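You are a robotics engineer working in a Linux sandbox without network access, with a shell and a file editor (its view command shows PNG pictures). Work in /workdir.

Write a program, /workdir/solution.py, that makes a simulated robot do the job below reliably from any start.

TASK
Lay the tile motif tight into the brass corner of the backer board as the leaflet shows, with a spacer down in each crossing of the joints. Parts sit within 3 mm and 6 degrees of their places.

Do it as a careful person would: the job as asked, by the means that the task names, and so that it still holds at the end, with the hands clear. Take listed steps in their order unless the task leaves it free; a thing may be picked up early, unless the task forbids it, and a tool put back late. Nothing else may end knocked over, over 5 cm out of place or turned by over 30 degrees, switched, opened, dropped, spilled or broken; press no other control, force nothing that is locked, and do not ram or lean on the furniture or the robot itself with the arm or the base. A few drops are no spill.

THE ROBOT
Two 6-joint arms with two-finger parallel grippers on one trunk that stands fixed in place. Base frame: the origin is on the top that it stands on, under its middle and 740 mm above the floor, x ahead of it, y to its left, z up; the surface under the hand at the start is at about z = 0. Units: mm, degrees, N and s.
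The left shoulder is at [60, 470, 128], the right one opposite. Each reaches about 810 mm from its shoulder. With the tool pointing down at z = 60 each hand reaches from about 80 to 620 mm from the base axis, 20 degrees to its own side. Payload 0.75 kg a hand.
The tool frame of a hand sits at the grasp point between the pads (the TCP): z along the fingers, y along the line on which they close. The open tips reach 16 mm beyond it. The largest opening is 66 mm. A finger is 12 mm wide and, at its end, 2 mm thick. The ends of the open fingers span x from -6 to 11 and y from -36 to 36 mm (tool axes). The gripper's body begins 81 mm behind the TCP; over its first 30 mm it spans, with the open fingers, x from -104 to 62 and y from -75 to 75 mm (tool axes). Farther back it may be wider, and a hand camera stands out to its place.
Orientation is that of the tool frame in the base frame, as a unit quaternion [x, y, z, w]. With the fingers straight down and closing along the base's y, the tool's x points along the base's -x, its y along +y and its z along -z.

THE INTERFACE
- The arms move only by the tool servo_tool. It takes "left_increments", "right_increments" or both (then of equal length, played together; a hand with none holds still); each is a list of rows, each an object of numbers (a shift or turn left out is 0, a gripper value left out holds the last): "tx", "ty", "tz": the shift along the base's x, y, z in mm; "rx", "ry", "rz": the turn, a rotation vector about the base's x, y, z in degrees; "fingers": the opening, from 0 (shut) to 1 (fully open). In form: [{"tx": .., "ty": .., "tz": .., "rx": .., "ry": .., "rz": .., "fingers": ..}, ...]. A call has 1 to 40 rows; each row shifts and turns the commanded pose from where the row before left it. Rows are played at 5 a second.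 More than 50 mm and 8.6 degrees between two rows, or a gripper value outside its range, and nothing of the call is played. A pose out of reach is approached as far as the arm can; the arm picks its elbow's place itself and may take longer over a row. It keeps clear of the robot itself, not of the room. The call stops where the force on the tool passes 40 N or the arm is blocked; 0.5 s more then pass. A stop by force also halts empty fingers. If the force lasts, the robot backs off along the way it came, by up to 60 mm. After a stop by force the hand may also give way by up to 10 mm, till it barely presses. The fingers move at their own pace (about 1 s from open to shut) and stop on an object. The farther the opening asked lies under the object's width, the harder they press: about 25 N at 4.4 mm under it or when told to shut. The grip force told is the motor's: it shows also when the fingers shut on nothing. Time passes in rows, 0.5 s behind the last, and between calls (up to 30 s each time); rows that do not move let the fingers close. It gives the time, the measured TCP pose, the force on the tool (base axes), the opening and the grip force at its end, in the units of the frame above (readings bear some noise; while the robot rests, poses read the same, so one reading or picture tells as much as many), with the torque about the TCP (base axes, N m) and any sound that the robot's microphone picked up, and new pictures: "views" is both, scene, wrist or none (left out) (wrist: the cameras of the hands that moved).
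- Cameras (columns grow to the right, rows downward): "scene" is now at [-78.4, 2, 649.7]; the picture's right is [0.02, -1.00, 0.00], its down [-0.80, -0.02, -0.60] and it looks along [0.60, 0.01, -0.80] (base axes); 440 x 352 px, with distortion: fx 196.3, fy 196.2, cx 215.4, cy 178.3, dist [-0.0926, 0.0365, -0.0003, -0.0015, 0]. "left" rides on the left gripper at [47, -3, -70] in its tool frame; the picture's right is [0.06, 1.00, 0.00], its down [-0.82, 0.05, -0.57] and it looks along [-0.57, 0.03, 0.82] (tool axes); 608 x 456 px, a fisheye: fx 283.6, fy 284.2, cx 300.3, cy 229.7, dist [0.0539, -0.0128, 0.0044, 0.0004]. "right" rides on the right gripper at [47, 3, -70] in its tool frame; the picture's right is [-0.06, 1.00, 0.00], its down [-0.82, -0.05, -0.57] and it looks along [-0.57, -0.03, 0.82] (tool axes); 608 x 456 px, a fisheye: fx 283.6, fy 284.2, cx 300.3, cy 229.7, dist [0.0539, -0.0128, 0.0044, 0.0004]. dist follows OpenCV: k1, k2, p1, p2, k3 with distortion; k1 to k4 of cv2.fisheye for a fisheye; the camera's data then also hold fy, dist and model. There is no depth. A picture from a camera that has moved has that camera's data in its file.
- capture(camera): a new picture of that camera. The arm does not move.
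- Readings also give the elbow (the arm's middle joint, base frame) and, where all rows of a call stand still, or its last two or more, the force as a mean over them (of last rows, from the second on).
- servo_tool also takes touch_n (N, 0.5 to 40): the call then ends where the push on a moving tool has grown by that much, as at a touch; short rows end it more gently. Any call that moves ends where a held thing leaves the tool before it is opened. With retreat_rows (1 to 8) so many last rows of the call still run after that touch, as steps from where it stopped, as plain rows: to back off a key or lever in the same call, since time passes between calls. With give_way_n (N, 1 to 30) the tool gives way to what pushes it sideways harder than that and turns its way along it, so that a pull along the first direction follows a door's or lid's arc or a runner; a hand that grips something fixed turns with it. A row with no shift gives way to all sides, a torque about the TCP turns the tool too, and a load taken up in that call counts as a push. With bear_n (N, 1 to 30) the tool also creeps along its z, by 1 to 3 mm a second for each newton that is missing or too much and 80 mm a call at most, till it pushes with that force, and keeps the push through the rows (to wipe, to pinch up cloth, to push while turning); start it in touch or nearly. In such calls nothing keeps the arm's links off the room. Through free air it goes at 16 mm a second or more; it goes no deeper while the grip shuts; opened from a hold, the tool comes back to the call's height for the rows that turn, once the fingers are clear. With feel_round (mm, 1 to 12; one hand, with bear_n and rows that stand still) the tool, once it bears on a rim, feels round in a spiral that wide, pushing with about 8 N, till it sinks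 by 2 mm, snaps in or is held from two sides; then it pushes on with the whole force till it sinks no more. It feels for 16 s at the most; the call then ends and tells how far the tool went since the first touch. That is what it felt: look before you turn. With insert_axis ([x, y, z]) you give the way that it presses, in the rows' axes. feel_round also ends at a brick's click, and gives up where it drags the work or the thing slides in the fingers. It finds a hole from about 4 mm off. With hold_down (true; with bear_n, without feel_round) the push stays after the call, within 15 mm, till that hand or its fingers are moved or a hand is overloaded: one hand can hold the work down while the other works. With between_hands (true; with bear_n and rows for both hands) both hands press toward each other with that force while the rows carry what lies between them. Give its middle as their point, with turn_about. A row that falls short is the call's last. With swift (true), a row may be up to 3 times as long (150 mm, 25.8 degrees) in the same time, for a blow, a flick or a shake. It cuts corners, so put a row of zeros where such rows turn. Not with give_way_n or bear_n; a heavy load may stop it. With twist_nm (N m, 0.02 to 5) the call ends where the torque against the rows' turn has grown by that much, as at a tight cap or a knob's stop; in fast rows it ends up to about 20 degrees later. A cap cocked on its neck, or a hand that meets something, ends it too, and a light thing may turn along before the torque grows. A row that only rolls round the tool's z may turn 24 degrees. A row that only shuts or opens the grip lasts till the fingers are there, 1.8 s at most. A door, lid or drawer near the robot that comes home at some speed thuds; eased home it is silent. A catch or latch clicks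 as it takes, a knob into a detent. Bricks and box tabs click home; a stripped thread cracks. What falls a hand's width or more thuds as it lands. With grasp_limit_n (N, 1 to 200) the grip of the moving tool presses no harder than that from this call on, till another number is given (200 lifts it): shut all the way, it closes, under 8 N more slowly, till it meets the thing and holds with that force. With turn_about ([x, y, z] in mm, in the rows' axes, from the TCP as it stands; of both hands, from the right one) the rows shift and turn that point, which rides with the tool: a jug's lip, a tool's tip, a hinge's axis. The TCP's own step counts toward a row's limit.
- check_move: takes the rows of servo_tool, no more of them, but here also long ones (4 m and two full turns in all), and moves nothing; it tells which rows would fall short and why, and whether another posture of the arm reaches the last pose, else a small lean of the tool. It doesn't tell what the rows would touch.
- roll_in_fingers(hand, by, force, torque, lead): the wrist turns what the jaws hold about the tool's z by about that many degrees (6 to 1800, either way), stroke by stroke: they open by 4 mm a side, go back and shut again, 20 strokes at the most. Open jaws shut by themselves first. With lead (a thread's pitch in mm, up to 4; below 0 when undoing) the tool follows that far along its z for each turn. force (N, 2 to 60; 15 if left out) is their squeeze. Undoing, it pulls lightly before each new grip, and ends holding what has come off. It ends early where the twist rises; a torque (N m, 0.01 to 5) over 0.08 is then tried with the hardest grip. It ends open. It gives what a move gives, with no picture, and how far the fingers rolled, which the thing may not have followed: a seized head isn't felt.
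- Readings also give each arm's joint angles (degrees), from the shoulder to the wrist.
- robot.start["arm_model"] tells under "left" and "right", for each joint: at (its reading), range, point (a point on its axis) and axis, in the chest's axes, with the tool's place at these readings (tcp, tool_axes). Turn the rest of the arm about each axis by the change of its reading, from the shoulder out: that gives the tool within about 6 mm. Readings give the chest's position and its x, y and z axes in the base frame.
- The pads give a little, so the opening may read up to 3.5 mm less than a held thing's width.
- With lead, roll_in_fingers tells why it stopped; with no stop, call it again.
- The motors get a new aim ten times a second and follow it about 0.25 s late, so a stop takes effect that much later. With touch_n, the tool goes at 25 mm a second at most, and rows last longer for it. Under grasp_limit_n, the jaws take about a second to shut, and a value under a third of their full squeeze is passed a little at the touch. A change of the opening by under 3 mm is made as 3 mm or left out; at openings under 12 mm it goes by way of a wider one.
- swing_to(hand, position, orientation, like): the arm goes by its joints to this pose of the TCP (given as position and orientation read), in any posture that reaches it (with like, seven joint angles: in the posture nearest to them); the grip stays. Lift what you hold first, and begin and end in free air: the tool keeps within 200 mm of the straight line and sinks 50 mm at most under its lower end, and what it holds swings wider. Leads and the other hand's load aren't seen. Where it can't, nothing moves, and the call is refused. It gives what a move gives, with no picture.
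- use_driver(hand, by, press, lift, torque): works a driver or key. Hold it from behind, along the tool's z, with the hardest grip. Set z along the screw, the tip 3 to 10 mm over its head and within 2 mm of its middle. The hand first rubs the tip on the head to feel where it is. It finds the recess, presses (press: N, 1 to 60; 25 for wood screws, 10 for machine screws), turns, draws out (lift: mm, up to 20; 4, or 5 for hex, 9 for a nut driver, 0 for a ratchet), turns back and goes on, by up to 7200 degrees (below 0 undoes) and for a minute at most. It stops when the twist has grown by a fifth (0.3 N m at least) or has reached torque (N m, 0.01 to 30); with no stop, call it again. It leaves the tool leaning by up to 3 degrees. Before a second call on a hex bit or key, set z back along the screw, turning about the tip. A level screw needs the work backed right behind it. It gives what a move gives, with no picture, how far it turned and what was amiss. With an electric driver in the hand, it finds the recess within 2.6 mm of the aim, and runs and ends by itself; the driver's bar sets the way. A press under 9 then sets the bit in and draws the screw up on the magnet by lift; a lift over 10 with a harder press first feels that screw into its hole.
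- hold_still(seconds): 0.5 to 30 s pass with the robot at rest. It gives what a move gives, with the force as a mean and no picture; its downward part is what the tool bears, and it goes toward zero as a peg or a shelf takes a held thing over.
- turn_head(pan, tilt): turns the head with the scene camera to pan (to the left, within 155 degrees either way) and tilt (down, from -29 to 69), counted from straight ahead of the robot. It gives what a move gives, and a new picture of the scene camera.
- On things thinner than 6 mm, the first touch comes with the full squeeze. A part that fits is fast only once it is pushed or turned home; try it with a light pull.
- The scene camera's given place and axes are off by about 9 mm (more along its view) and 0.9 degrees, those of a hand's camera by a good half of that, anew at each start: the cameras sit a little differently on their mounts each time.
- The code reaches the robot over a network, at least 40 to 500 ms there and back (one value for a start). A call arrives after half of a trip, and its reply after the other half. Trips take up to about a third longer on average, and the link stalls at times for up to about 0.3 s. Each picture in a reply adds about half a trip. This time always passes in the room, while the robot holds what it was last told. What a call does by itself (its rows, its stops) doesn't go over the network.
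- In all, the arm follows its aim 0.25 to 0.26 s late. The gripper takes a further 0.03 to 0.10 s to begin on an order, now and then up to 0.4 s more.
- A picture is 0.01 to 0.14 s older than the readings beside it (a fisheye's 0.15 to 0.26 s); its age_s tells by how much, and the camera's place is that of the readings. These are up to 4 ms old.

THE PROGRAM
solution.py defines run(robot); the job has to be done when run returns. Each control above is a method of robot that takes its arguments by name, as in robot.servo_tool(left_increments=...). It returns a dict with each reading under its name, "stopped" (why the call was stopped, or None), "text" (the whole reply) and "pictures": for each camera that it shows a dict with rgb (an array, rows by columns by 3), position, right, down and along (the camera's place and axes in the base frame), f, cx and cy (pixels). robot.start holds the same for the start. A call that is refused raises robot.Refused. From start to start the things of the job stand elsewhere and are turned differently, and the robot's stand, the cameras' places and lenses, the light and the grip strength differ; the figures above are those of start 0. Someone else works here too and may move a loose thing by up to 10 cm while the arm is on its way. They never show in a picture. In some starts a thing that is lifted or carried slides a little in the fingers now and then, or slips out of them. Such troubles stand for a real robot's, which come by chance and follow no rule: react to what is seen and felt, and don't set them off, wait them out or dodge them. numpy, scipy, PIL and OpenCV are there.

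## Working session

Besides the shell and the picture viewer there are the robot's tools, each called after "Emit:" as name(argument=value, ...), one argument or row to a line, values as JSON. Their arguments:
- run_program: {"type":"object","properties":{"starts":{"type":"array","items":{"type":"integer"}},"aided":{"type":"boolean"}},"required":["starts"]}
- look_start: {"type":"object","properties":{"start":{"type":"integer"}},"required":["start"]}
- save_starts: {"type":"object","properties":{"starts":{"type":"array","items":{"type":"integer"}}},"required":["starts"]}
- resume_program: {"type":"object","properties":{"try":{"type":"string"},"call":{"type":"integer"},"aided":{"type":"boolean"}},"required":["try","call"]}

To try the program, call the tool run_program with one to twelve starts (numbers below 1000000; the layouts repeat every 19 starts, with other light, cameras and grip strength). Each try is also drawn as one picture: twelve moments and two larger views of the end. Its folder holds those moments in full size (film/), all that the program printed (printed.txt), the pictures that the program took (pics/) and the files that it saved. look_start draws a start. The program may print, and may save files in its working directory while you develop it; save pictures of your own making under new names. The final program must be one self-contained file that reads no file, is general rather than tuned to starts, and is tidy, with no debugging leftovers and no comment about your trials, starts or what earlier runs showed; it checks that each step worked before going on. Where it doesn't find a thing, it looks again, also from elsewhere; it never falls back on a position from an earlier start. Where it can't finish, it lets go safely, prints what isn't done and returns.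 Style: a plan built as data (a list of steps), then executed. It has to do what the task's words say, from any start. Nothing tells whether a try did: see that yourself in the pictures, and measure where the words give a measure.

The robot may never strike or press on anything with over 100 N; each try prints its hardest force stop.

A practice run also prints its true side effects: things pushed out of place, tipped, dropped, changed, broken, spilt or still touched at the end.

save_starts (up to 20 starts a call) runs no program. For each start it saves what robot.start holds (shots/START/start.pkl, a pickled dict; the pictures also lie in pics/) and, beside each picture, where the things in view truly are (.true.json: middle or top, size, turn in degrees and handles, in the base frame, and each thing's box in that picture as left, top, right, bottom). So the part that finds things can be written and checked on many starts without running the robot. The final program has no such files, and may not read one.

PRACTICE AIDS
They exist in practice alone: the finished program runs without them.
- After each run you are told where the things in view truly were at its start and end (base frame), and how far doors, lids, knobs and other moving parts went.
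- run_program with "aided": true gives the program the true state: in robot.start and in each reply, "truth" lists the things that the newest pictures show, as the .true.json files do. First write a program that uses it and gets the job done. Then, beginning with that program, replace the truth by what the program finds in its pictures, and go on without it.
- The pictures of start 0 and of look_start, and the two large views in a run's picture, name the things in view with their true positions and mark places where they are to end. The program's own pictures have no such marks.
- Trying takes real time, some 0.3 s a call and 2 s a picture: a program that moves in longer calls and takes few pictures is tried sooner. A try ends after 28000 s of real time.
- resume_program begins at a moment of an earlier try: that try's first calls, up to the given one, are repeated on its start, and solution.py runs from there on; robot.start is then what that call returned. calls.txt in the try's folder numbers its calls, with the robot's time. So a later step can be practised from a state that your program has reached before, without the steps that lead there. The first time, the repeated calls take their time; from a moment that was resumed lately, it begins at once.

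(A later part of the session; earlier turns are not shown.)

```bash
cd /workdir && cat src/e_scene.py
```

```text
# ---------------------------------------------------------------------------------- the scene

class Clutter:
    """The tall things that stand behind the boards, taken to rise as a ramp from their front."""

    CELL, ORIGIN, SHAPE = 5.0, np.array([300.0, -600.0]), (68, 240)
    OVERHANG = 20.0

    def __init__(self, view, boards):
        cells = grid(*map(np.arange, self.SHAPE)) * self.CELL + self.ORIGIN
        points = np.c_[cells, np.zeros(len(cells))].reshape(*self.SHAPE, 3)
        pixels = view.project(points)
        for board in boards:
            view.hide(apply(board.pose, board.vertices), 0)
        bare = view.sample(view.colour("table") + view.hidden, pixels) > 0.5
        bare[-1] = False
        tall = cv2.morphologyEx(binary_fill_holes(~bare).astype(np.uint8), cv2.MORPH_OPEN, np.ones((9, 15)))
        labels = cv2.connectedComponents(tall)[1]
        tall = np.maximum.accumulate(np.isin(labels, labels[np.abs(points[..., 1]) < 250]) & (tall > 0))
        outside = cv2.distanceTransform((~tall).astype(np.uint8), cv2.DIST_L2, 3)
        self.depths = (np.cumsum(tall, axis=0) - outside) * self.CELL
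        self.boards, self.places = boards, np.array([board.position[:2] for board in boards])

    def depth(self, points):
        """How far points lie within the footprint, which follows corrections of the boards."""
        shift = np.median([board.position[:2] for board in self.boards] - self.places, axis=0)
        cells = ((np.asarray(points)[..., :2] - shift - self.ORIGIN) / self.CELL).round().astype(int)
        kept = np.clip(cells, 0, np.array(self.SHAPE) - 1)
        return self.depths[kept[..., 0], kept[..., 1]] + np.minimum(cells[..., 0], 0) * self.CELL

    def distance(self, points):
        depth = self.depth(points) + self.OVERHANG
        return np.maximum(-depth, points[..., 2] - 86 - 0.9 * np.maximum(depth, 0))


# How a held thing may have shifted along the tool's x and z, and tipped about its y.
SLIPS = [(0, 0, 0), (0, 0, 8), (0, 0, -8), (2.5, 0, 0), (-2.5, 0, 0), (0, 3, 0), (0, -2.5, 0), (0, 0, 17),
         (0, 0, -17), (6, 0, 0), (-6, 0, 0), (0, 3, 12), (0, 3, -12), (0, 0, 28), (0, 0, -28)]


class Scene:
    """What is where, and the arms' calibration. Each picture of a hand camera refines both."""

    # How much each arm's offsets and each board's place may change from picture to picture.
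    DRIFT = variance(np.tile(np.repeat((0.01, 0.03, 0.005), (6, 3, 3)), 2), 0.8, 0.8, 0.25,
                     [0.15, 0.15, 0.05] * 2)
    TILE_DRIFT = variance(0.15, 0.15, 0, 0, 0, 0.2)

    def __init__(self, robot):
        self.arms = [Arm(robot, side) for side in ("left", "right")]
        self.backer = Board(np.eye(4), 110, 110, BACKER_TOP, "grey")
        self.rails = Rails(np.eye(4), self.backer)
        self.boards = [self.backer, Board(np.eye(4), 115, 140, 12, "wood"),
                       Board(np.eye(4), 115, 140, 24, "wood")]
        self.fixtures = [*self.boards, self.rails]
        self.clutter = None
        self.things = []
        arm_doubt = [1.0, 0.4, 0.4, 2.5, 1.8, 3.5, 4.0, 2.0, 1.0, 0.4, 0.4, 0.4]
        self.doubt = variance(arm_doubt, arm_doubt, np.zeros(9))
        for arm in self.arms:
            self.find_fingers(arm)

    @staticmethod
    def find_fingers(arm):
        """Finds how the camera sits on the hand from where it shows the fingers."""
        view, fingers = View(arm.picture), Fingers(np.eye(4), arm.opening)
        view.pose = arm.camera
        points, _, normal, colours, _ = (v[::3] for v in edge_samples(view, fingers))
        for step, count in ((2.0, 7), (0.7, 2)):
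            shifts = grid(*[np.arange(-count, count + 1) * step] * 3)
            at = view.project(points - shifts[:, None])
            score = contrast(view, at, normal, colours, 1 + 2 * step)[0].sum(1)
            view.pose = shifted(view.pose, shifts[score.argmax()])
        fit(view, [fingers], (5, 3, 2), prior=variance([4.0] * 3, [0.3] * 3))
        arm.camera, arm.gain = view.pose, view.gain

    # -- the boards, and the cameras' poses

    def find_boards(self, picture):
        """Finds the boards and the clutter in a picture of the scene camera."""
        view = View(picture)
        for board, side in zip(self.boards, (0, 1, -1)):
            x, y = (320, 0) if side == 0 else self.backer.position[:2] + (0, 260 * side)
            turns = range(0, 90 if side == 0 else 180, 6)
            board.pose = search(view, [board], [flat(x, y, 0, a) for a in turns], 204, 12)[0]
            board.doubt = variance(10, 10, 0, 0, 0, 5)
            fit(view, [board], (5, 3, 2))
            if board.share < 0.3:
                raise Trouble("a board is not to be seen")
            self.forget(board, 4.0, 1.2)
        points = grid(*[np.linspace(-105, 105, 71)] * 2, [RAIL_TOP - 3])
        rgb = view.sample(view.rgb, view.project(apply(self.backer.pose, points))) + 8
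        x, y, _ = above(np.log(rgb[:, 0] / rgb[:, 2]), 0.7, 0.15) @ points
        self.backer.pose = self.backer.pose @ flat(0, 0, 0, 90 * (np.arctan2(y, x) / RAD // 90 - 1))
        self.clutter = Clutter(view, self.boards)
        self.doubt[24:, 24:] += np.tile(variance(12, 12, 1), (3, 3))

    def forget(self, board, shift, turn):
        """Sets how unsure a board's place is."""
        first = 24 + 3 * self.boards.index(board)
        own = slice(first, first + 3)
        self.doubt[own], self.doubt[:, own] = 0, 0
        self.doubt[own, own] = variance(shift, shift, turn)

    def look(self, arm):
        """Takes in the arm's newest picture, or a fresh one. Gives its view."""
        if arm.picture is None:
            arm.play([], rest=1, look=True)
        view = View(arm.picture, arm.gain)
        arm.gain, arm.picture = view.gain, None
        arm.saw_itself_at(arm.model())
        view.pose = arm.pose @ arm.camera
        Fingers(arm.pose, arm.opening).mask(view)
        if arm.held:
            self.see_held(view, arm.held)
        self.register(view, arm)
        return view

    def register(self, view, arm):
        """Fits the camera to the boards, also where one has been moved, and learns from the fit."""
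        self.doubt = self.doubt + self.DRIFT
        bodies = [*self.fixtures, *self.tiles.values()]
        first = view.pose, self.doubt, [body.local for body in bodies]

        def attempt(moved=None):
            view.pose, self.doubt = first[0], first[1].copy()
            for body, local in zip(bodies, first[2]):
                body.local = local
            if moved:
                frames = [shifted(moved.pose @ flat(0, 0, 0, turn), (x, y, 0))
                          for x, y, turn in grid((-72, 0, 72), (-72, 0, 72), range(-28, 29, 4))]
                moved.pose = search(view, self.parts(moved), frames, 36, 6)[0]
                self.forget(moved, 8.0, 3.0)
            return self.fit_camera(view, arm, bodies), sum(body.seen for body in bodies)

        (rows, steps, prior, covariance), seen = attempt()
        lost = [board for board in self.boards if self.missing(board)]
        if lost:
            counts = [attempt(board)[1] * (board.share > 0.6) for board in lost]
            moved = lost[np.argmax(counts)] if max(counts) > seen + 20 else None
            rows, steps, prior, covariance = attempt(moved)[0]
        gain = self.doubt @ rows.T @ np.linalg.inv(prior)
        self.doubt -= gain @ (prior - covariance) @ gain.T
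        for each, change in zip(self.arms, (gain @ steps)[:24].reshape(2, 12)):
            each.offsets += change
        for tile in self.tiles.values():
            tile.doubt = tile.doubt_after + self.TILE_DRIFT
        arm.saw_itself_at(view.pose @ inv(arm.camera))

    def parts(self, board):
        return [board, self.rails, *self.tiles.values()] if board is self.backer else [board]

    def missing(self, board):
        """Whether the last fit found too few of a board's edges."""
        seen, expected = np.sum([(part.seen, part.expected) for part in self.parts(board)], axis=0)
        return seen < 0.65 * expected - 10 and (board is self.backer or expected > 70)

    def fit_camera(self, view, arm, bodies):
        own = 12 * self.arms.index(arm)
        rows = np.zeros((24, 33))
        rows[:6, own:own + 12] = arm.model_rows()
        rows[[6, 7, 11, 12, 13, 17, 18, 19, 23], range(24, 33)] = 1
        prior = rows @ self.doubt @ rows.T + variance([0.6] * 3, [0.22] * 3, [1e-3] * 18)
        pivot = arm.pose[:3, 3]
        blockers = [t for t in self.things if t.parent is not arm and t not in bodies]
        between = prior[:6, :6] + prior[6:12, 6:12] - prior[:6, 6:12] - prior[6:12, :6]
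        doubt = np.max(np.diag(between) / np.repeat((3.0, 0.7), 3) ** 2)
        guess = align(view, self.fixtures, between, pivot) if np.diag(prior)[3:6].max() > 0.5 else ()
        windows = (14, 9, 5, 3, 2) if doubt > 1 else (6, 3, 2)
        steps, covariance = fit(view, bodies, windows, blockers, prior, pivot, guess)
        return rows, steps[:24], prior, covariance[:24, :24]

    # -- what stands where

    @property
    def tiles(self):
        """The tiles that have been laid, by their slots."""
        return {t.slot: t for t in self.things if t.parent is self.backer and t.kind != "spacer"}

    @property
    def spacers(self):
        """The spacers that have been set, by their crossings."""
        return {t.slot: t for t in self.things if t.parent is self.backer and t.kind == "spacer"}

    def loose(self, kind=None):
        return [t for t in self.things if t.parent is None and kind in (None, t.kind)]

    def standing(self, *but):
        """All that is not in a hand, but for these."""
        return [body for body in self.fixtures + self.things
                if body not in but and not isinstance(body.parent, Arm)]

    def support(self, point):
        """The height of the laid tiles, the rails, the board or the table under a point."""
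        if any(part.distance((*point[:2], RAIL_TOP - 1)) < 3 for part in self.parts(self.backer)):
            return RAIL_TOP
        return max([board.height for board in self.boards if board.within(point) > 0], default=0.0)

    def room(self, points, *but):
        """How far points stay from the table and from all that stands on it, but for these."""
        middle = points.mean(0)
        reach = np.linalg.norm(points - middle, axis=1).max() + 90
        near = [b for b in self.standing(*but)
                if b in self.fixtures or np.linalg.norm(b.position - middle) < reach]
        return min(points[:, 2].min(), self.clutter.distance(points).min(),
                   *(body.distance(points).min() for body in near))

    def is_free(self, point):
        return self.clutter.depth(point) < 10 and all(t.distance(point) > 4 for t in self.things)

    # -- finding tiles and spacers

    def refit(self, view, thing, sigmas, reach, spin=0.0):
        """Fits a thing whose edges may lie up to reach away. spin is its play round its own axis."""
        blockers = () if isinstance(thing.parent, Arm) else self.standing()
        own_axis = np.r_[0, 0, 0, thing.local[:3, 2]] * spin
        thing.doubt = variance(*sigmas) + np.outer(own_axis, own_axis)
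        widest = int(np.clip(reach * view.scale_at(thing.position), 3, 14))
        fit(view, [thing], sorted({widest, min(widest, 6), 3, 2}, reverse=True), blockers)
        thing.match = thing.rate(view, blockers)

    def see_held(self, view, thing):
        """Follows how a thing sits between the fingers, where it may slide and tip, and masks it."""
        before, first = thing.match, thing.local
        self.refit(view, thing, (0.15, 0.1, 0.15, 0.2, 0.3, 0.2), 0.5, 0.5)
        found = [(thing.match + 0.06, thing.match, thing.local)] if before else []
        if not before or thing.match < 0.86:
            tips = pose(TIP - (0, 0, 4))
            for x, z, turn in SLIPS:
                thing.local = tips @ pose((x, 0, z), rot_y(turn)) @ inv(tips) @ first
                self.refit(view, thing, (1.5, 0.4, 1.2, 1, 3, 1), 3)
                if thing.kind == "spacer" and not before:
                    self.find_spin(view, thing)
                self.refit(view, thing, (1.5, 0.3, 1.2, 1, 3, 1), 1, 0.5 if before else 4)
                found.append((thing.match - np.hypot(np.hypot(x, z), turn / 4) / 200, thing.match, thing.local))
                if thing.match > 0.9:
                    break
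        _, thing.match, thing.local = max(found, key=lambda entry: entry[0])
        thing.mask(view, 4)

    @staticmethod
    def find_spin(view, spacer):
        """Turns a spacer about its axis till its cross suits the view."""
        def rate(frame):
            spacer.local = frame
            return spacer.rate(view)

        spacer.local = max([spacer.local @ flat(0, 0, 0, spin) for spin in range(-42, 45, 3)], key=rate)

    def tile_rests(self, kind, point):
        """The ways in which a tile can lie at a place: flat, or leaning off a board or a tile."""
        tops = {self.support(point + (x, y, 0)) for x in (-22, 0, 22) for y in (-22, 0, 22)}
        rests = [(np.eye(3), top) for top in tops]
        for board in self.boards:
            if abs(board.within(point)) < 35:
                local = apply(inv(board.pose), point)[:2]
                axis = np.argmax(np.abs(local) - board.corners[2])
                outward = yaw_of(board.pose) + 90 * axis + 180 * (local[axis] < 0)
                rests += [(rot_z(outward) @ rot_y(tilt), 0) for tilt in (15, 27)]
        if {BACKER_TOP, RAIL_TOP} <= tops:
            rests += [(self.backer.pose[:3, :3] @ rot_z(a) @ rot_y(14), BACKER_TOP) for a in (0, -45, -90)]
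        return [resting(Tile.vertices, lean @ rot_z(turn), *point[:2], top)
                for turn in range(0, 360 if kind == "corner" else 90, 10) for lean, top in rests]

    def spacer_rests(self, point):
        """The ways in which a spacer can lie at a place, or hang in a hole or a crossing."""
        tops = {self.support(point + (x, y, 0)) for x in (-12, 12) for y in (-12, 12)}
        return ([resting(Spacer.vertices, rot, *point[:2], top) for top in tops for rot in SPACER_RESTS]
                + [flat(*point[:2], top, yaw_of(self.backer.pose)) for top in tops if top > 20])

    def tile_at(self, view, kinds, point):
        """The tile that best explains a patch of colour, if any does."""
        found = []
        for kind in kinds:
            frames = self.tile_rests(kind, point)
            for frame in search(view, [Tile(frames[0], kind)], frames, 21, 3, self.standing())[:4]:
                found.append(Tile(frame, kind))
                self.refit(view, found[-1], (3, 3, 1.5, 6, 6, 5), 4)
        tile = max(found, key=lambda t: 2 * t.seen - t.expected)
        return tile if self.level_tile(view, tile) else None

    def level_tile(self, view, tile):
        """Takes a fitted tile to lie flat if it nearly does. Tells whether the view bears it out."""
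        fitted, seen, top = tile.pose, tile.seen, self.support(tile.position) + TILE_HEIGHT
        if tilt_of(fitted) < 9 and abs(fitted[2, 3] - top) < 5:
            tile.pose = flat(*view.on_plane(view.project(tile.position), top)[0], yaw_of(fitted))
            self.refit(view, tile, (2, 2, 0.5, 0.3, 0.3, 3), 2)
            if tile.seen < 0.9 * seen:
                tile.pose = fitted
                self.refit(view, tile, (2, 2, 1, 2, 2, 2), 1)
        return tile.share > 0.65 and sum(count > 2 for count in tile.sides.values()) > 2

    def spacer_at(self, view, point):
        """The spacer that best explains a patch of orange, if any does."""
        found, frames = [], self.spacer_rests(point)
        for frame in search(view, [Spacer(frames[0])], frames, 10.5, 1.5, self.standing())[:14]:
            found.append(Spacer(frame))
            self.refit(view, found[-1], (2, 2, 0.5, 2, 2, 8), 2, 6)
        spacer = max(found, key=lambda s: s.match)
        return spacer if spacer.match > 0.62 else None

    def locate(self, view, thing):
        """Finds a loose thing again near where it was, or else forgets it. Tells which."""
        first = thing.pose
        self.things.remove(thing)
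        if thing.kind == "spacer":
            found = self.spacer_at(view, thing.position)
        else:
            self.refit(view, thing, (3, 3, 1.5, 4, 4, 4), 4)
            sure = self.level_tile(view, thing) and thing.share > 0.8
            found = thing if sure else self.tile_at(view, (thing.kind,), first[:3, 3])
        if found:
            turn = 0 if thing.kind == "corner" else 90 * round(yaw_of(inv(found.pose) @ first) / 90)
            thing.pose = found.pose @ flat(0, 0, 0, turn)
            self.things.append(thing)
        return bool(found)

    def shows_well(self, view, thing, scale, part):
        """Whether a thing is near enough, and so much of its outline is in view."""
        return self.is_near(view, thing.position, scale) and (
            len(edge_samples(view, thing, self.standing())[0]) > part * len(thing.samples(view)[0]))

    @staticmethod
    def is_near(view, point, scale):
        return view.scale_at(point) > scale and unit(view.eye - point)[2] > 0.45

    def update(self, view):
        """Checks the things that a view shows well, and adds those that are not known."""
        for tile in self.tiles.values():
            if tile.share < 0.35 and self.shows_well(view, tile, 0.95, 0.6):
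                tile.ride_on(None)
        for thing in self.loose():
            if self.shows_well(view, thing, 0.95, 0.75):
                self.locate(view, thing)
        shown = view.hidden.copy()
        for thing in [*self.things, self.rails]:
            thing.mask(view, 3)
        unexplained, view.hidden = view.hidden < 0.5, shown
        for colour, kinds in (("blue", ("blue", "corner")), ("teal", ("teal",)),
                              ("yellow", ("yellow",)), ("orange", ())):
            patches = ((view.colour(colour, 3) > 0.55) & unexplained).astype(np.uint8)
            _, _, stats, middles = cv2.connectedComponentsWithStats(patches)
            for area, pixel in sorted(zip(stats[1:, 4], map(tuple, middles[1:])), reverse=True):
                point = view.on_plane(pixel, self.support(view.on_plane(pixel, 20)[0]) + 10)[0]
                if (150 < area / view.scale_at(point) ** 2 < (3500 if kinds else 1000)
                        and self.is_near(view, point, 0.7) and self.is_free(point)):
                    thing = self.tile_at(view, kinds, point) if kinds else self.spacer_at(view, point)
                    if thing and self.shows_well(view, thing, 0.65, 0.6) and self.is_free(thing.position):
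                        self.things.append(thing)
```

```bash
cd /workdir && sed -n 1,330p src/f_work.py
```

```text
# ---------------------------------------------------------------------------------- the work

# The motif row by row from the brass corner: each tile's kind, and how it may be turned.
ANY_WAY = (0, 90, 180, 270)
MOTIF = {(0, 0): ("corner", (0,)), (0, 1): ("teal", ANY_WAY), (0, 2): ("corner", (270,)),
         (1, 0): ("blue", ANY_WAY), (1, 1): ("yellow", ANY_WAY), (1, 2): ("blue", ANY_WAY),
         (2, 0): ("corner", (90,)), (2, 1): ("teal", ANY_WAY), (2, 2): ("corner", (180,))}
CROSSINGS = [(0, 0), (0, 1), (1, 0), (1, 1)]
# Down the rows and along them, in the backer's axes.
OUTWARD = np.array([[0.0, -1.0, 0.0], [1.0, 0.0, 0.0]])
# Tiles are laid with joints a little wide, to take the spacers, and are closed up afterwards.
FIRST_PLACE, LAYING_PITCH = -53.3, 53.8

# Where the hands look from, as x, y to the hand's own side, and the way that the camera faces.
LOOKOUTS = [(210, 290, 0), (330, 300, 0), (440, 300, 0)]
MORE_LOOKOUTS = [(480, 400, 30), (330, 450, 60), (170, 380, 100), (200, 160, -110),
                 (420, 150, -40), (330, 300, -90), (380, 280, 150), (330, 60, -70)]


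def held_at(point, rot):
    """The pose of a tool that is turned by rot and has its fingertips at a point."""
    return pose(point - rot @ TIP, rot)


def raised(frame, by):
    return shifted(frame, UP * by)


def tile_grip(turn, lean):
    """The tool's pose in the frame of a tile that it holds."""
    return held_at(UP * (0.04 * abs(lean) - 6.3), pointing_down(turn, lean))


def spacer_grip(height, turn, lean):
    """The tool's pose in the frame of a spacer that it holds at a height."""
    rot = pointing_down(turn, lean)
    return held_at(UP * height + 4 * rot[:, 2], rot)


def price(options):
    """What the cheapest of some (cost, ...) options costs."""
    return min((option[0] for option in options), default=np.inf)


def cheapest(options, what):
    """The rest of the (cost, ...) option that costs least."""
    if not np.isfinite(price(options)):
        raise Trouble(f"no hand can {what}")
    return min(options, key=lambda option: option[0])[1:]


class Handler:
    """Moving about, looking, taking and putting down. What does not work out raises Trouble."""

    def __init__(self, robot):
        self.robot, self.scene = robot, Scene(robot)
        self.arms, self.backer = self.scene.arms, self.scene.backer

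    def cost(self, arm, frame, points, *but, margin=1.0):
        """How awkward and how tight a pose is for a hand, and the way down to it."""
        strain = arm.strain(frame)
        if np.isfinite(strain):
            strain += arm.strain(raised(frame, 40))
        if not np.isfinite(strain):
            return np.inf
        body = self.scene.room(apply(frame, HAND_POINTS))
        if body < 8:
            return np.inf
        tips = self.scene.room(np.vstack([apply(raised(frame, z), points) for z in (0, 10)]), *but)
        if tips < margin:
            return np.inf
        return strain + max(1 - body / 30, 0) + 1.4 * max(1 - tips / 4, 0) ** 2

    def travel(self, arm, goal, opening=None):
        """Takes a hand to a pose, with the other one out of the way. Gives the view from there."""
        for other in self.arms:
            if other is not arm:
                self.park(other)
        self.cruise(arm, goal, opening, look=True)
        return self.scene.look(arm)

    def cruise(self, arm, goal, opening=None, look=False):
        """Moves a hand to a pose, as low as clears everything on the way."""
        points = np.vstack([arm.points(), arm.points(opening), HAND_POINTS])
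        for height in range(60, 260, 15):
            start, end = (raised(f, max(height - f[2, 3], 0)) for f in (arm.pose, goal))
            level = arm.path([start, end], 36)[len(arm.path([start], 36)) - 1:]
            if all(self.scene.room(apply(arm.model(q), points)) > 14 for q in level):
                break
        arm.move(start, end, goal, step=36, opening=opening, look=look)

    def park(self, arm):
        if not arm.parked:
            goal = pose((270, -440 * arm.linkage.sign, 200), pointing_down(0))
            if self.scene.clutter is None:
                arm.move(goal, step=36)
            else:
                self.cruise(arm, goal)
            arm.parked = True

    def clear_hands(self):
        for arm in self.arms:
            self.park(arm)

    def find_boards(self):
        if self.scene.clutter is None:
            self.clear_hands()
            self.scene.find_boards(self.robot.capture(camera="scene")["pictures"]["scene"])

    def look_from(self, arm, x, y, facing):
        """Looks down from over a place, if the hand gets there. Gives the view."""
        frame = pose((x, y, 180), pointing_down(facing))
        if not np.isfinite(arm.strain(frame)):
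            return None
        view = self.travel(arm, frame, Arm.FULL_OPENING)
        self.scene.update(view)
        return view

    def look_at_backer(self, arm):
        """Looks at the backer from as nearly above it as a hand gets. Gives the view."""
        for aside in (30, 60, 90, 120, 160):
            view = self.look_from(arm, *self.backer.position[:2] - (20, aside * arm.linkage.sign), 0)
            if view:
                return view
        raise Trouble("the backer board is out of reach")

    def survey(self):
        """Looks over the backer and the parts with both hands, and further while any is missing."""
        for arm in self.arms[::-1]:
            side = -arm.linkage.sign
            self.look_at_backer(arm)
            for x, y, facing in LOOKOUTS:
                self.look_from(arm, x, y * side, facing * side)
        for arm, (x, y, facing) in itertools.product(self.arms, MORE_LOOKOUTS):
            if not self.all_known():
                self.look_from(arm, x, -y * arm.linkage.sign, -facing * arm.linkage.sign)

    def all_known(self):
        kinds = [thing.kind for thing in self.scene.things]
        wanted = [kind for kind, _ in MOTIF.values()] + ["spacer"] * len(CROSSINGS)
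        return all(kinds.count(kind) >= wanted.count(kind) for kind in wanted)

    def find_again(self, view, thing):
        if not self.scene.locate(view, thing):
            self.scene.update(view)
            raise Trouble(f"a {thing.kind} part is not where it was")

    def at_hand(self, kind):
        """The loose things of a kind. One that has strayed onto the backer has to go first."""
        things = self.scene.loose(kind)
        if not things:
            raise Trouble(f"no {kind} part is to be seen")
        return [thing for thing in things if self.backer.within(thing.position) > 0] or things

    def close_on(self, arm, thing, grip, width):
        """From just above a thing, takes it and lifts it."""
        frame, opening = thing.pose @ grip, arm.opening
        arm.nudge(frame)
        if not arm.settle(frame, 2.0, 1.4):
            raise Trouble(f"the fingers do not get down round a {thing.kind} part")
        arm.set_fingers(0)
        if not arm.grips(width):
            arm.set_fingers(opening)
            raise Trouble(f"the fingers missed a {thing.kind} part")
        slide = (inv(arm.pose) @ thing.pose - inv(grip))[:3, 3] * (1, 0, 1)
        thing.parent, thing.local, thing.match = arm, shifted(inv(grip), slide), 0
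        arm.held, arm.held_width = thing, width
        arm.move(raised(arm.pose, 30), step=8, look=True)
        self.check_hold(arm)
        self.scene.look(arm)

    @staticmethod
    def check_hold(arm):
        if not arm.grips(arm.held_width):
            raise Trouble(f"a {arm.held.kind} part has slipped out of the fingers")

    def carry(self, arm, place):
        """Takes the held thing to a little above a pose."""
        self.travel(arm, raised(place, 30) @ inv(arm.held.local))
        self.check_hold(arm)

    def bring(self, arm, place):
        """A short move of the held thing to a pose, and a look at where it has got."""
        arm.nudge(place @ inv(arm.held.local), arm.held.local[:3, 3], look=True)
        self.check_hold(arm)
        self.scene.look(arm)

    def lower(self, arm, place, height, level, upright):
        """Brings the held thing to a height over place(), within these tolerances."""
        for _ in range(10):
            self.bring(arm, raised(place(), height))
            miss = step_between(arm.held.pose, raised(place(), height))
            if (np.hypot(*miss[:2]) < level and abs(miss[2]) < upright
                    and np.abs(miss[3:]).max() < 3 and arm.held.match > 0.5):
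                return
        raise Trouble(f"a {arm.held.kind} part does not get to its place")

    def let_go(self, arm, spare):
        """Opens the fingers by a little and lifts them clear. Gives the view from there."""
        arm.set_fingers(arm.held_width + spare)
        arm.held.ride_on(None)
        arm.held = None
        arm.nudge(raised(arm.pose, 22), step=4, look=True)
        return self.scene.look(arm)

    def free_places(self, arm):
        """Where a hand could put down what it holds, the best first: (tool's axes, spot)."""
        thing, places = arm.held, []
        spots = [apply(board.pose, (x, y, board.height)) for board in self.scene.boards[1:]
                 for x, y in grid((-78, -26, 26, 78), (-100, -50, 0, 50, 100))]
        if thing.kind != "spacer":
            spots += [apply(self.backer.pose, (x, -y, BACKER_TOP)) for x, y in grid(*[(0, 35, 70)] * 2)]
        spots = [s for s in spots if all(t.distance(s) > 42 for t in self.scene.standing(*self.scene.boards))]
        for turn in range(0, 360, 30):
            def awkward(lean):
                tilt = tilt_of(pointing_down(turn, lean) @ thing.local[:3, :3])
                return max(tilt - 48 * (thing.kind == "spacer"), 0) / 4 + (lean / 40) ** 2

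            for lean, spot in itertools.product(sorted(range(-42, 43, 3), key=awkward)[:9:4], spots):
                rot = pointing_down(turn, lean)
                cost = awkward(lean) + arm.strain(held_at(spot, rot))
                cost += min(arm.strain(held_at(spot, pointing_down(turn, -lean))), 1)
                places.append((cost + np.linalg.norm(spot - thing.position) / 300, rot, spot))
        return [place[1:] for place in sorted(places, key=lambda p: p[0]) if np.isfinite(place[0])]

    def set_down(self, arm, suits=lambda thing: True):
        """Puts what a hand holds on a free place, as upright as it can, and so that it suits."""
        thing, points = arm.held, finger_points(arm.held_width + 12)

        def place():
            return resting(thing.vertices, rot @ thing.local[:3, :3], *spot)

        for rot, spot in self.free_places(arm):
            if np.isfinite(self.cost(arm, place() @ inv(thing.local), points)) and suits(thing.left_at(place())):
                break
        else:
            raise Trouble(f"there is no place to put a {thing.kind} part down")
        self.carry(arm, place())
        for height in (9, 0.5):
            self.bring(arm, raised(place(), height))
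        self.find_again(self.let_go(arm, 12), thing)

    def free_hands(self):
        """Lifts the hands out of the work, and puts down what they still hold."""
        for arm in self.arms:
            if arm.held and not arm.grips(arm.held_width):
                self.scene.things.remove(arm.held)
                arm.held = None
            if arm.pose[2, 3] < 80:
                arm.move(raised(arm.pose, 25), step=8)
            if arm.held:
                self.set_down(arm)

    def give_up(self):
        """Leaves the work with the hands empty and clear of it."""
        with contextlib.suppress(Trouble):
            self.free_hands()
        for arm in self.arms:
            with contextlib.suppress(Trouble):
                if arm.held:
                    arm.move(raised(arm.pose, 2 - self.scene.room(apply(arm.pose, arm.points()))), step=5)
                    self.let_go(arm, 12)
            with contextlib.suppress(Trouble):
                self.park(arm)


class Tiler(Handler):
    """The skills of the job. Each returns at once if its work is done, and checks its outcome."""

    def __init__(self, robot):
        super().__init__(robot)
        self.closed_up = set()

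    # -- tiles

    def lies(self, slot):
        """How far from the backer's middle a laid tile lies, down the rows and along them."""
        return OUTWARD @ self.scene.tiles[slot].local[:3, 3]

    def skew(self, slot):
        return abs(wrap(yaw_of(self.scene.tiles[slot].local), 90))

    def wanted(self, slot):
        """Where a tile is to lie, so that its joints will take the spacers."""
        wanted = FIRST_PLACE + LAYING_PITCH * np.array(slot)
        for axis, before in enumerate([(slot[0] - 1, slot[1]), (slot[0], slot[1] - 1)]):
            if before in self.scene.tiles:
                behind = self.lies(before)[axis] + TILE / 2 * self.skew(before) * RAD
                wanted[axis] = max(wanted[axis], behind + LAYING_PITCH - 0.5)
        return wanted

    def landing(self, slot, turn, grip):
        """Where a tile is set down: short of its place, with room for the finger on the inside."""
        closing = rot_z(turn) @ grip[:3, 1]
        finger_room = 3.5 + 0.07 * (180 - tilt_of(grip))
        gaps = np.where(np.equal(slot, 0), 5.2, 2.0) + finger_room * np.abs(OUTWARD @ closing)
        return self.backer.pose @ pose((self.wanted(slot) + gaps) @ OUTWARD + UP * RAIL_TOP, rot_z(turn))

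    def tile_grips(self, tile):
        """The ways to take a tile, as (cost, arm, grip, opening)."""
        grips = []
        for arm, way, lean in itertools.product(self.arms, ANY_WAY, (0, 12, -12, 24, -24)):
            grip = tile_grip(way, lean)
            for extra, opening in ((0, Arm.FULL_OPENING), (2, TILE + 6)):
                cost = self.cost(arm, tile.pose @ grip, finger_points(opening), tile, margin=0.5)
                if np.isfinite(cost):
                    grips.append((cost + extra + (lean / 35) ** 2, arm, grip, opening))
                    break
        return grips

    def tile_ways(self, grips, slot):
        """The ways on to a slot from these grips, as (cost, arm, grip, opening, turn)."""
        ways = []
        for (cost, arm, grip, opening), turn in itertools.product(grips, MOTIF[slot][1]):
            frame = self.landing(slot, turn, grip) @ grip
            ways.append((cost + self.cost(arm, frame, np.array([(0, 0, -60.0)])), arm, grip, opening, turn))
        return ways

    def choose_tile(self, slot):
        """Shares the loose tiles of a kind out among its open slots. Gives this slot's tile."""
        kind = MOTIF[slot][0]
        tiles = self.at_hand(kind)
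        others = [s for s in MOTIF if MOTIF[s][0] == kind and s not in self.scene.tiles and s != slot]
        costs = [[min(price(self.tile_ways(grips, s)), 30 if grips or s != slot else 90)
                  for s in [slot, *others][:len(tiles)]] for grips in map(self.tile_grips, tiles)]
        return tiles[linear_sum_assignment(np.transpose(costs))[1][0]]

    def take_tile(self, arm, tile, grip, opening):
        def over(height):
            return shifted(tile.pose @ grip, height * tile.pose[:3, 2])
```

```bash
cd /workdir && sed -n 330,600p src/f_work.py; cat src/g_plan.py; cat dev/harness.py; cat dev/lg.py
```

```text
            return shifted(tile.pose @ grip, height * tile.pose[:3, 2])

        self.find_again(self.travel(arm, over(45), opening), tile)
        if not np.isfinite(self.cost(arm, over(0), finger_points(opening), tile, margin=-1)):
            raise Trouble(f"a {tile.kind} tile does not lie as it did")
        arm.move(over(14), look=True)
        self.find_again(self.scene.look(arm), tile)
        arm.settle(over(14), (opening - TILE) / 4, 4.0)
        self.close_on(arm, tile, grip, TILE)

    def place_tile(self, slot):
        """Sets a tile down near its slot, by way of a free place if no hand can do it at once."""
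        tile = self.choose_tile(slot)
        grips = self.tile_grips(tile)
        if not np.isfinite(price(self.tile_ways(grips, slot))):
            arm, grip, opening = cheapest(grips, f"take a {tile.kind} tile")
            self.take_tile(arm, tile, grip, opening)
            self.set_down(arm, lambda there: price(self.tile_ways(self.tile_grips(there), slot)) < 8)
            grips = self.tile_grips(tile)
        arm, grip, opening, turn = cheapest(self.tile_ways(grips, slot), "take a tile to its place")
        self.take_tile(arm, tile, grip, opening)

        def place():
            return self.landing(slot, turn, grip)

        self.carry(arm, place())
        self.lower(arm, place, 14, 1.8, 3.0)
        self.lower(arm, place, -0.2, 2.6, 1.6)
        self.find_again(self.let_go(arm, 3.5), tile)

    def claim_tile(self, slot):
        """Counts a loose tile as laid if pushes will get it into a slot. Tells whether one is."""
        kind, turns = MOTIF[slot]
        for tile in self.scene.loose(kind):
            local = inv(self.backer.pose) @ tile.pose
            left = OUTWARD @ local[:3, 3] - self.wanted(slot)
            if (left.min() > -1.5 and left.max() < 22 and tilt_of(local) < 5
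                    and abs(local[2, 3] - RAIL_TOP) < 3.5
                    and any(abs(wrap(yaw_of(local) - turn)) < 12 for turn in turns)):
                tile.parent, tile.slot = self.backer, slot
                tile.local = flat(*local[:2, 3], RAIL_TOP, yaw_of(local))
                tile.doubt = variance(1, 1, 0, 0, 0, 1)
                self.closed_up.discard(slot)
        return slot in self.scene.tiles

    def push_tile(self, slot, axis, to):
        """Sets one fingertip down behind a tile and closes the jaws till the tile lies at to."""
        tile, out = self.scene.tiles[slot], OUTWARD[axis]

        def fingertip(side, opening=Arm.FULL_OPENING):
            return TIP + (0, side * opening / 2, 0)

        def stance(side, lean):
            rot = pointing_down(np.arctan2(out[1], out[0]) / RAD - 90 * side, lean) @ rot_x(15 * side)
            point = tile.local[:3, 3] + out * (TILE / 2 + 4.5) + UP * (0.06 * abs(lean) - 7.4)
            return self.backer.pose @ pose(point - rot @ fingertip(side), rot)

        def effort(arm, side, lean):
            frame, points = stance(side, lean), finger_points(Arm.FULL_OPENING)
            turning = abs(arm.joints_for(frame)[5] - arm.q[5]) / 400
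            return (self.cost(arm, frame, points, tile, self.backer, margin=0.5)
                    + (lean / 25) ** 2 + turning + arm.parked)

        def finger_beyond(opening):
            """How far the fingertip is from the backer's middle, less half a tile."""
            return out @ apply(inv(self.backer.pose) @ arm.pose, fingertip(side, opening)) - TILE / 2

        choices = itertools.product(self.arms, (-1, 1), (0, 10, -10, 20, -20, 30, -30))
        arm, side, lean = cheapest([(effort(*choice), *choice) for choice in choices], "push a tile")
        self.travel(arm, raised(stance(side, lean), 15), Arm.FULL_OPENING)
        arm.settle(raised(stance(side, lean), 15), 2.0, 4.0, fingertip(side))
        arm.nudge(stance(side, lean), fingertip(side), look=True)
        self.scene.look(arm)
        if not arm.settle(stance(side, lean), 3.2, 2.2, fingertip(side)):
            raise Trouble("a finger does not get down behind a tile")
        at_rail = slot[axis] == 0
        for _ in range(3):
            left = self.lies(slot)[axis] - to
            if left < (0.7 if at_rail else 0.3):
                break
            goal = to + (-0.5 if at_rail else 0.5 if left > 1.2 else 0)
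            opening = (goal + arm.push_error - finger_beyond(0)) / (finger_beyond(1) - finger_beyond(0))
            if arm.opening - opening < 3.5:
                arm.set_fingers(arm.opening + 4)
            arm.set_fingers(max(opening, 14), look=True)
            tile.local = shifted(tile.local, out * (max(goal, to) - self.lies(slot)[axis]))
            tile.doubt = variance(2, 2, 0, 0, 0, 2.5)
            self.scene.look(arm)
            if tile.share < 0.45:
                raise Trouble("a pushed tile is not where it should be")
            error = np.clip(finger_beyond(arm.opening) - self.lies(slot)[axis], -2, 2)
            arm.push_error += 0.6 * (error - arm.push_error)
        arm.set_fingers(arm.opening + 6)
        arm.nudge(raised(arm.pose, 20), step=7)

    def lay_tile(self, slot):
        if slot not in self.scene.tiles and not self.claim_tile(slot):
            self.place_tile(slot)
            if not self.claim_tile(slot):
                raise Trouble("a tile has not come down where it should")
        for _ in range(6):
            left = self.lies(slot) - self.wanted(slot) - np.where(np.equal(slot, 0), 1.0, 0.5)
            if slot in self.closed_up or left.max() < 0:
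                self.closed_up.add(slot)
                return
            self.push_tile(slot, left.argmax(), self.wanted(slot)[left.argmax()])
        raise Trouble("a tile does not close up to its place")

    def close_up(self):
        """Pushes the outer tiles in, where the joints are still wide."""
        for axis, line in itertools.product((0, 1), (1, 0, 2)):
            slot = (line, 2) if axis else (2, line)
            if self.lies(slot)[axis] > PITCH + 0.7:
                self.push_tile(slot, axis, PITCH)

    # -- spacers

    def seat(self, crossing, turn=0):
        """A spacer's pose in the middle of the opening between four tiles."""
        around = {step: self.scene.tiles[crossing[0] + step[0], crossing[1] + step[1]]
                  for step in itertools.product((0, 1), (0, 1))}
        middle = np.mean([tile.local[:3, 3] for tile in around.values()], axis=0)
        corners = np.array([OUTWARD @ min(apply(tile.local, Tile.vertices),
                                          key=lambda corner: np.linalg.norm(corner - middle))
                            for tile in around.values()])
        before = np.array(list(around)) == 0
        low, high = np.where(before, corners, -99).max(0), np.where(before, 99, corners).min(0)
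        return self.backer.pose @ pose((low + high) / 2 @ OUTWARD + UP * RAIL_TOP, rot_z(turn))

    def seatings(self, arm, crossing, grip):
        """The four ways to turn a spacer in a crossing, as (cost, turn)."""
        seat, points = self.seat(crossing), finger_points(2 * KNOB + 10)
        return [(self.cost(arm, seat @ flat(0, 0, 0, turn) @ grip, points, margin=0), turn)
                for turn in ANY_WAY]

    def spacer_ways(self, spacer, crossing):
        """The ways to take a spacer by its knob straight to a crossing, as (cost, arm, grip).

        The fingers lean against its axis, so that the hand's camera sees the cross under the disc.
        """
        ways = []
        for arm, lean, turn in itertools.product(self.arms, (40, 46, 34, 28), range(0, 90, 15)):
            own = []
            for grip in (spacer_grip(10, turn + quarter, lean) for quarter in ANY_WAY):
                frame = spacer.pose @ grip
                if frame[2, 2] < -0.68:
                    cost = self.cost(arm, frame, finger_points(2 * KNOB + 10), spacer)
                    own.append((cost + 3 * (1 + frame[2, 2]) + 2 * abs(frame[2, 1]), grip))
            if np.isfinite(price(own)):
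                cost = price(own) + price(self.seatings(arm, crossing, own[0][1])) + abs(lean - 40) / 6
                ways.append((cost + arm.parked, arm, *cheapest(own, "take a spacer")))
        return ways

    def righting_ways(self, spacer):
        """The ways to take a spacer so as to put it down better, as (cost, arm, grip, width)."""
        ways, about_face = [], pose(2 * TIP * (1, 0, 0), rot_z(180))
        for height, width, most in ((1, 2 * DISC, 180), (11, 2 * KNOB, 76)):
            points = finger_points(width + 8)
            for turn, lean in itertools.product(range(0, 360, 10), range(4, most + 1, 8)):
                grip = spacer_grip(height, turn, lean)
                for arm, way in itertools.product(self.arms, (grip, grip @ about_face)):
                    frame = spacer.pose @ way
                    if frame[2, 2] < -0.7 and abs(frame[2, 1]) < 0.6:
                        cost = self.cost(arm, frame, points, spacer, margin=-3.5)
                        cost += max(lean - 76, 0) / 8 + 3 * abs(frame[2, 1]) + 2 * (1 + frame[2, 2])
                        ways.append((cost + arm.parked, arm, way, width))
        return ways

    def take_spacer(self, arm, spacer, grip, width):
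        """Takes a spacer, unless it turns out to lie otherwise. Tells whether it did."""
        for back in (34, 14):
            before, frame = spacer.pose, spacer.pose @ grip
            goal = shifted(frame, -back * frame[:3, 2])
            if back > 20:
                view = self.travel(arm, goal, width + 24)
            else:
                arm.move(goal, opening=width + 9, look=True)
                view = self.scene.look(arm)
            self.find_again(view, spacer)
            if before[:3, 2] @ spacer.pose[:3, 2] < np.cos(14 * RAD):
                return False
            tipping = rot_of(np.cross(before[:3, 2], spacer.pose[:3, 2]) / RAD)
            grip = inv(spacer.pose) @ pose(spacer.position, tipping @ before[:3, :3]) @ grip
        frame = spacer.pose @ grip
        arm.settle(shifted(frame, -14 * frame[:3, 2]), 2.5, 4.0)
        self.close_on(arm, spacer, grip, width)
        return True

    def fetch_spacer(self, crossing):
        """Takes a spacer by its knob, after righting one if need be. Gives the hand."""
        def suits(spacer):
            return tilt_of(spacer.pose) > 90 or np.isfinite(price(self.spacer_ways(spacer, crossing)))

        for _ in range(8):
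            spacers = self.at_hand("spacer")
            ways = [(*way, s) for s in spacers for way in self.spacer_ways(s, crossing)]
            if np.isfinite(price(ways)):
                arm, grip, spacer = cheapest(ways, "take a spacer")
                if self.take_spacer(arm, spacer, grip, 2 * KNOB):
                    return arm
            else:
                ways = [(*way, s) for s in spacers for way in self.righting_ways(s)]
                arm, grip, width, spacer = cheapest(ways, "right a spacer")
                if self.take_spacer(arm, spacer, grip, width):
                    self.set_down(arm, suits)
        raise Trouble("no spacer gets into the fingers")

    def is_down(self, view, spacer, crossing):
        """Whether a view shows a spacer down in a crossing."""
        found = []
        for height in (0, 3.5, BLADE_DEPTH):
            spacer.pose = raised(self.seat(crossing), height)
            self.scene.refit(view, spacer, (0.7, 0.7, 1.5, 3, 3, 0.1), 3)
            found.append((spacer.match, spacer.pose))
        match, spacer.pose = max(found, key=lambda pair: pair[0])
        return match > 0.7 and spacer.position[2] < RAIL_TOP + 2 and tilt_of(spacer.pose) < 6

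    def set_spacer(self, crossing):
        if crossing in self.scene.spacers:
            return
        arm = self.fetch_spacer(crossing)
        spacer = arm.held
        turn, = cheapest(self.seatings(arm, crossing, inv(spacer.local)), "take a spacer to its crossing")
        tool = self.seat(crossing, turn) @ inv(spacer.local)

        def place():
            return self.seat(crossing, 90 * round(yaw_of(inv(self.backer.pose) @ tool @ spacer.local) / 90))

        self.carry(arm, place())
        for _ in range(10):
            if spacer.position[2] > RAIL_TOP + BLADE_DEPTH - 1.5:
                self.lower(arm, place, BLADE_DEPTH + 2.5, 1.3, 2.0)
            self.bring(arm, place())
            if spacer.position[2] < RAIL_TOP + 1.6:
                break
        else:
            raise Trouble("a spacer does not go into its crossing")
        if not self.is_down(self.let_go(arm, 10), spacer, crossing):
            raise Trouble("a spacer is not down in its crossing")
        spacer.ride_on(self.backer)
        spacer.slot = crossing

    # -- the finished work

    def inspect(self):
        """Looks over the motif, and checks each part against its place."""
        view = self.look_at_backer(
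            min(self.arms, key=lambda arm: 80 * arm.parked + arm.linkage.sign * self.backer.position[1]))
        if len(self.scene.tiles) < len(MOTIF):
            raise Trouble("not all tiles are to be seen in their places")
        for crossing, spacer in self.scene.spacers.items():
            if not self.is_down(view, spacer, crossing):
                spacer.ride_on(None)
                raise Trouble("a spacer has come out of its crossing")
        for slot in MOTIF:
            if np.linalg.norm(self.lies(slot) - PITCH * (np.array(slot) - 1)) > 2.7 or self.skew(slot) > 5:
                raise Trouble("a tile is off its place")


# ---------------------------------------------------------------------------------- the plan

TRIES = 5
PLAN = [
    ("free the hands", Tiler.free_hands, ()),
    ("find the boards", Tiler.find_boards, ()),
    ("find the parts", Tiler.survey, ()),
    *[(f"lay the {kind} tile in row {row + 1}, column {column + 1}", Tiler.lay_tile, ((row, column),))
      for (row, column), (kind, _) in MOTIF.items()],
    *[(f"set spacer {i + 1}", Tiler.set_spacer, (crossing,)) for i, crossing in enumerate(CROSSINGS)],
    ("close up the joints", Tiler.close_up, ()),
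    ("check the motif", Tiler.inspect, ()),
    ("clear the hands", Tiler.clear_hands, ()),
]


def carry_out(tiler):
    """Goes through the plan. Gives the number of the step that went wrong, if one did."""
    for number, (name, skill, arguments) in enumerate(PLAN):
        try:
            skill(tiler, *arguments)
        except Trouble as trouble:
            print(f"{name}: {trouble}")
            return number
    return None


def run(robot):
    tiler, setbacks = Tiler(robot), []
    while (failed := carry_out(tiler)) is not None:
        setbacks.append(failed)
        if setbacks.count(failed) == TRIES:
            tiler.give_up()
            print("Not done:", "; ".join(name for name, _, _ in PLAN[max(setbacks):-1]))
            return
    print("The motif is laid and its spacers are set.")


# ---- dev harness
import pickle, traceback, functools
LOG = []; STACK = []
def _strip(r):
    r = dict(r)
    if r.get("pictures"):
        r["pictures"] = {k: {a: b for a, b in p.items() if a != "rgb"} for k, p in r["pictures"].items()}
    return r
class Spy:
    def __init__(s, robot):
        s.robot = robot; s.start = robot.start; s.Refused = robot.Refused; s.n = 0
    def __getattr__(s, name):
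        def call(**kw):
            r = getattr(s.robot, name)(**kw); s.n += 1
            LOG.append(dict(what="call", n=s.n, name=name, kw=kw, r=_strip(r), stack=list(STACK)))
            return r
        return call
def _state(sc):
    return dict(clutter=sc.clutter and (sc.clutter.depths, sc.clutter.places), slots={id(t): t.slot for t in sc.things}, boards=[b.pose for b in sc.boards], shares=[(b.seen, b.expected) for b in sc.fixtures],
                things=[(id(t), t.kind, t.pose, "loose" if t.parent is None else "backer" if t.parent is sc.backer else t.parent.side, t.seen, t.expected, t.match) for t in sc.things],
                arms={a.side: dict(pose=a.pose, camera=a.camera, opening=a.opening, offsets=a.offsets.copy(), gain=a.gain, push_error=a.push_error, q=a.q, parked=a.parked, held_width=a.held_width) for a in sc.arms})
import io
class _P(pickle.Pickler):
    def persistent_id(s, o):
        if isinstance(o, type) and o.__name__ in ("Tiler", "Scene", "Arm", "Servo", "Linkage", "Clutter", "Board", "Rails", "Tile", "Spacer"): return o.__name__
        if o is SPY: return "robot"
        if isinstance(o, np.ndarray) and o.size > 5000: return "big%d" % o.ndim
def _freeze(sc):
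    b = io.BytesIO(); _P(b, 4).dump(sc); return b.getvalue()
def _trace(cls, name, snap=False):
    f = getattr(cls, name)
    @functools.wraps(f)
    def g(self, *a, **k):
        STACK.append(name + "".join(" %s" % (x,) for x in a if isinstance(x, (tuple, int, np.integer))))
        if name == "look": LOG.append(dict(what="before", n=SPY.n + (a[0].picture is None), side=a[0].side, scene=_freeze(self)))
        try:
            return f(self, *a, **k)
        except Exception as e:
            if not getattr(e, "logged", 0):
                if not isinstance(e, Trouble):
                    e = Trouble("BUG " + traceback.format_exc()[-500:])
                e.logged = 1; LOG.append(dict(what="trouble", n=SPY.n, text=str(e), stack=list(STACK)))
            raise e
        finally:
            if snap:
                LOG.append(dict(what=name, n=SPY.n, stack=list(STACK), side=a[0].side if name == "look" else None, state=_state(getattr(self, "scene", self))))
            STACK.pop()
    setattr(cls, name, g)
for _n in ("look", "locate", "update", "find_boards"): _trace(Scene, _n, True)
for _c in (Handler, Tiler):
  for _n in [n for n in vars(_c) if not n.startswith("_") and n not in ("cost", "wanted", "lies", "landing", "seat", "seatings", "check_hold", "skew", "bring") and callable(vars(_c)[n]) and not isinstance(vars(_c)[n], staticmethod)]:
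    _trace(_c, _n, _n in ("lay_tile", "set_spacer", "close_up", "is_down", "inspect"))
PLAN = [(a, getattr(Tiler, b.__name__, b), c) for a, b, c in PLAN]
_run = run
def run(robot):
    global SPY
    SPY = Spy(robot)
    try:
        _run(SPY)
    except Exception:
        print(traceback.format_exc()[-700:])
    pickle.dump(dict(start=_strip(robot.start), log=LOG), open("log.pkl", "wb"))
exec(open('/workdir/dev/dbg.py').read())
import os
class Run:
    def __init__(s,name):
        s.dir=glob.glob('/workdir/runs/'+name.replace(':','_start'))[0];D=pickle.load(open(s.dir+'/log.pkl','rb'));s.start=D['start'];s.log=D['log']
        s.calls={l['n']:l for l in s.log if l['what']=='call'};s.states={}
        for l in s.log:
            if 'state' in l: s.states.setdefault(l['n'],[]).append(l)
        s.files=dict(zip([n for n,l in s.calls.items() if l['r'].get('pictures')],sorted(f for f in glob.glob(s.dir+'/pics/*.png') if '/000_' not in f)))
    def picture(s,n,side):
        p=dict((s.calls[n]['r'] if n else s.start)['pictures'][side]);p['rgb']=cv2.imread(s.files[n] if n else f'{s.dir}/pics/000_{side}.png')[...,::-1];return p
    def scene(s,n,which=-1):
        st=s.states[n][which]['state'];side=s.states[n][0]['side'];a=st['arms'][side]
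        v=View(s.picture(n,side),a['gain']);v.pose=a['pose']@a['camera'];Fingers(a['pose'],a['opening']).mask(v)
        B=[Board(st['boards'][0],110,110,26,'grey'),Board(st['boards'][1],115,140,12,'wood'),Board(st['boards'][2],115,140,24,'wood')]
        B.append(Rails(B[0].pose,B[0]));T=[]
        for i,k,P,par,*_ in st['things']:
            t=Spacer(P) if k=='spacer' else Tile(P,k);t.where=par;T.append(t)
        return v,B,T,a
    def image(s,n,z=1,crop=None,raw=False,which=-1):
        v,B,T,a=s.scene(n,which);im=cv2.resize(np.clip(v.rgb,0,255).astype('uint8'),None,fx=z,fy=z,interpolation=cv2.INTER_CUBIC)
        held=[t for t in T if t.where in('left','right')]
        for b in ([] if raw else held+B+[t for t in T if t not in held]):
            P,uv,nr,c,nm=edge_samples(v,b,[] if b in held else [x for x in B+T if x not in held])
            if b in held: b.mask(v,4) if 0 else None
            o,w=match_edges(v,uv,nr,c,2)
            for p,oo,ww in zip(uv,o,w): cv2.circle(im,tuple((((p+.5)*z-.5)*16).astype(int)),13,(0,255,0) if ww>.3 and abs(oo)<1.2 else (255,0,255),-1,cv2.LINE_AA,4)
            if b in held: b.mask(v,4)
        if crop:
            c=(v.project(apply(a['pose'],TIP))*z).astype(int);h=int(crop*z);im=cv2.copyMakeBorder(im,h,h,h,h,0)[c[1]+h//4:c[1]+2*h-h//4,c[0]:c[0]+2*h]
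        im=im[::-1,::-1].copy();cv2.putText(im,'%s %d %s'%(s.dir.split('/')[-1],n,'>'.join(x.split()[0] for x in s.calls[n]['stack'][-3:])),(3,14),0,.45,(255,255,0),1);return im
    def thaw(s,n):
        "the scene as it was just before the look at call n: (scene, arm)"
        import io
        l=[l for l in s.log if l['what']=='before' and l['n']==n][0];run=s
        class U(pickle.Unpickler):
            def persistent_load(u,x): return None if x in('robot','big3') else run.states[n][0]['state']['clutter'][0] if x=='big2' else globals()[x]
        sc=U(io.BytesIO(l['scene'])).load();arm=sc.arms[l['side']=='right'];arm.take(dict(s.calls[n]['r'],pictures={arm.side:s.picture(n,arm.side)}));return sc,arm
    def trace(s,a,b):
        for l in s.log:
            if not a<=l['n']<=b: continue
            if l['what']=='trouble': print('   !!',l['text'])
            if l['what']=='call' and l['name']=='servo_tool':
                d=[k for k in l['kw'] if 'incr' in k][0].split('_')[0];r=l['r'];x=''
                if l['n'] in s.states:
                    st=s.states[l['n']][-1]['state'];Bi=inv(st['boards'][0]);x='tip'+fmt(apply(Bi@st['arms'][d]['pose'],TIP))+' B%d/%d'%tuple(np.add(st['shares'][0],st['shares'][3]))
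                    tip=apply(st['arms'][d]['pose'],TIP);T=sorted(st['things'],key=lambda t:(t[3]!=d,np.linalg.norm(t[2][:3,3]-tip)))[:1]
                    for i,k,P,par,se,ex,m in T:
                        Q=Bi@P;x+=' %s/%s%s y%.1f t%.1f %d/%d'%(k[:2],par[0],fmt(Q[:3,3]),wrap(yaw_of(Q),90),tilt_of(Q),se,ex)+(' m%.2f'%m if k=='spacer' else '')
                print(l['n'],d[0],'>'.join(y.split()[0][:9] for y in l['stack'][-1:]),'r%d'%len(l['kw'][d+'_increments']),'o%.1f'%r[d+'_opening'],'g%.0f'%r[d+'_grip_force'],'F%s'%fmt(r[d+'_wrist_force'],0),x)
    def troubles(s):
        return [(l['n'],'>'.join(l['stack']),l['text']) for l in s.log if l['what']=='trouble']
def fmt(v,d=1): return '('+' '.join('%.*f'%(d,x) for x in v)+')'
if __name__=='__main__':
    cmd,*A=sys.argv[1:]
    if cmd=='tr': Run(A[0]).trace(int(A[1]),int(A[2]))
    if cmd=='tb':
        for d in sorted(glob.glob('/workdir/runs/%s_start*'%A[0])):
            for t in Run(d.split('/')[-1]).troubles(): print(d.split('start')[1],*t)
    if cmd in('im','crop','raw','rawcrop'):
        ims=[]
        for a in A:
            run,ns=a.split('@');R=Run(run)
            ims+=[R.image(int(n),*((2,100) if 'crop' in cmd else (1,None)),raw='raw' in cmd) for n in ns.split(',')]
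        show('a',tile_up(ims,min(len(ims),3 if 'crop' in cmd else 2)))
```

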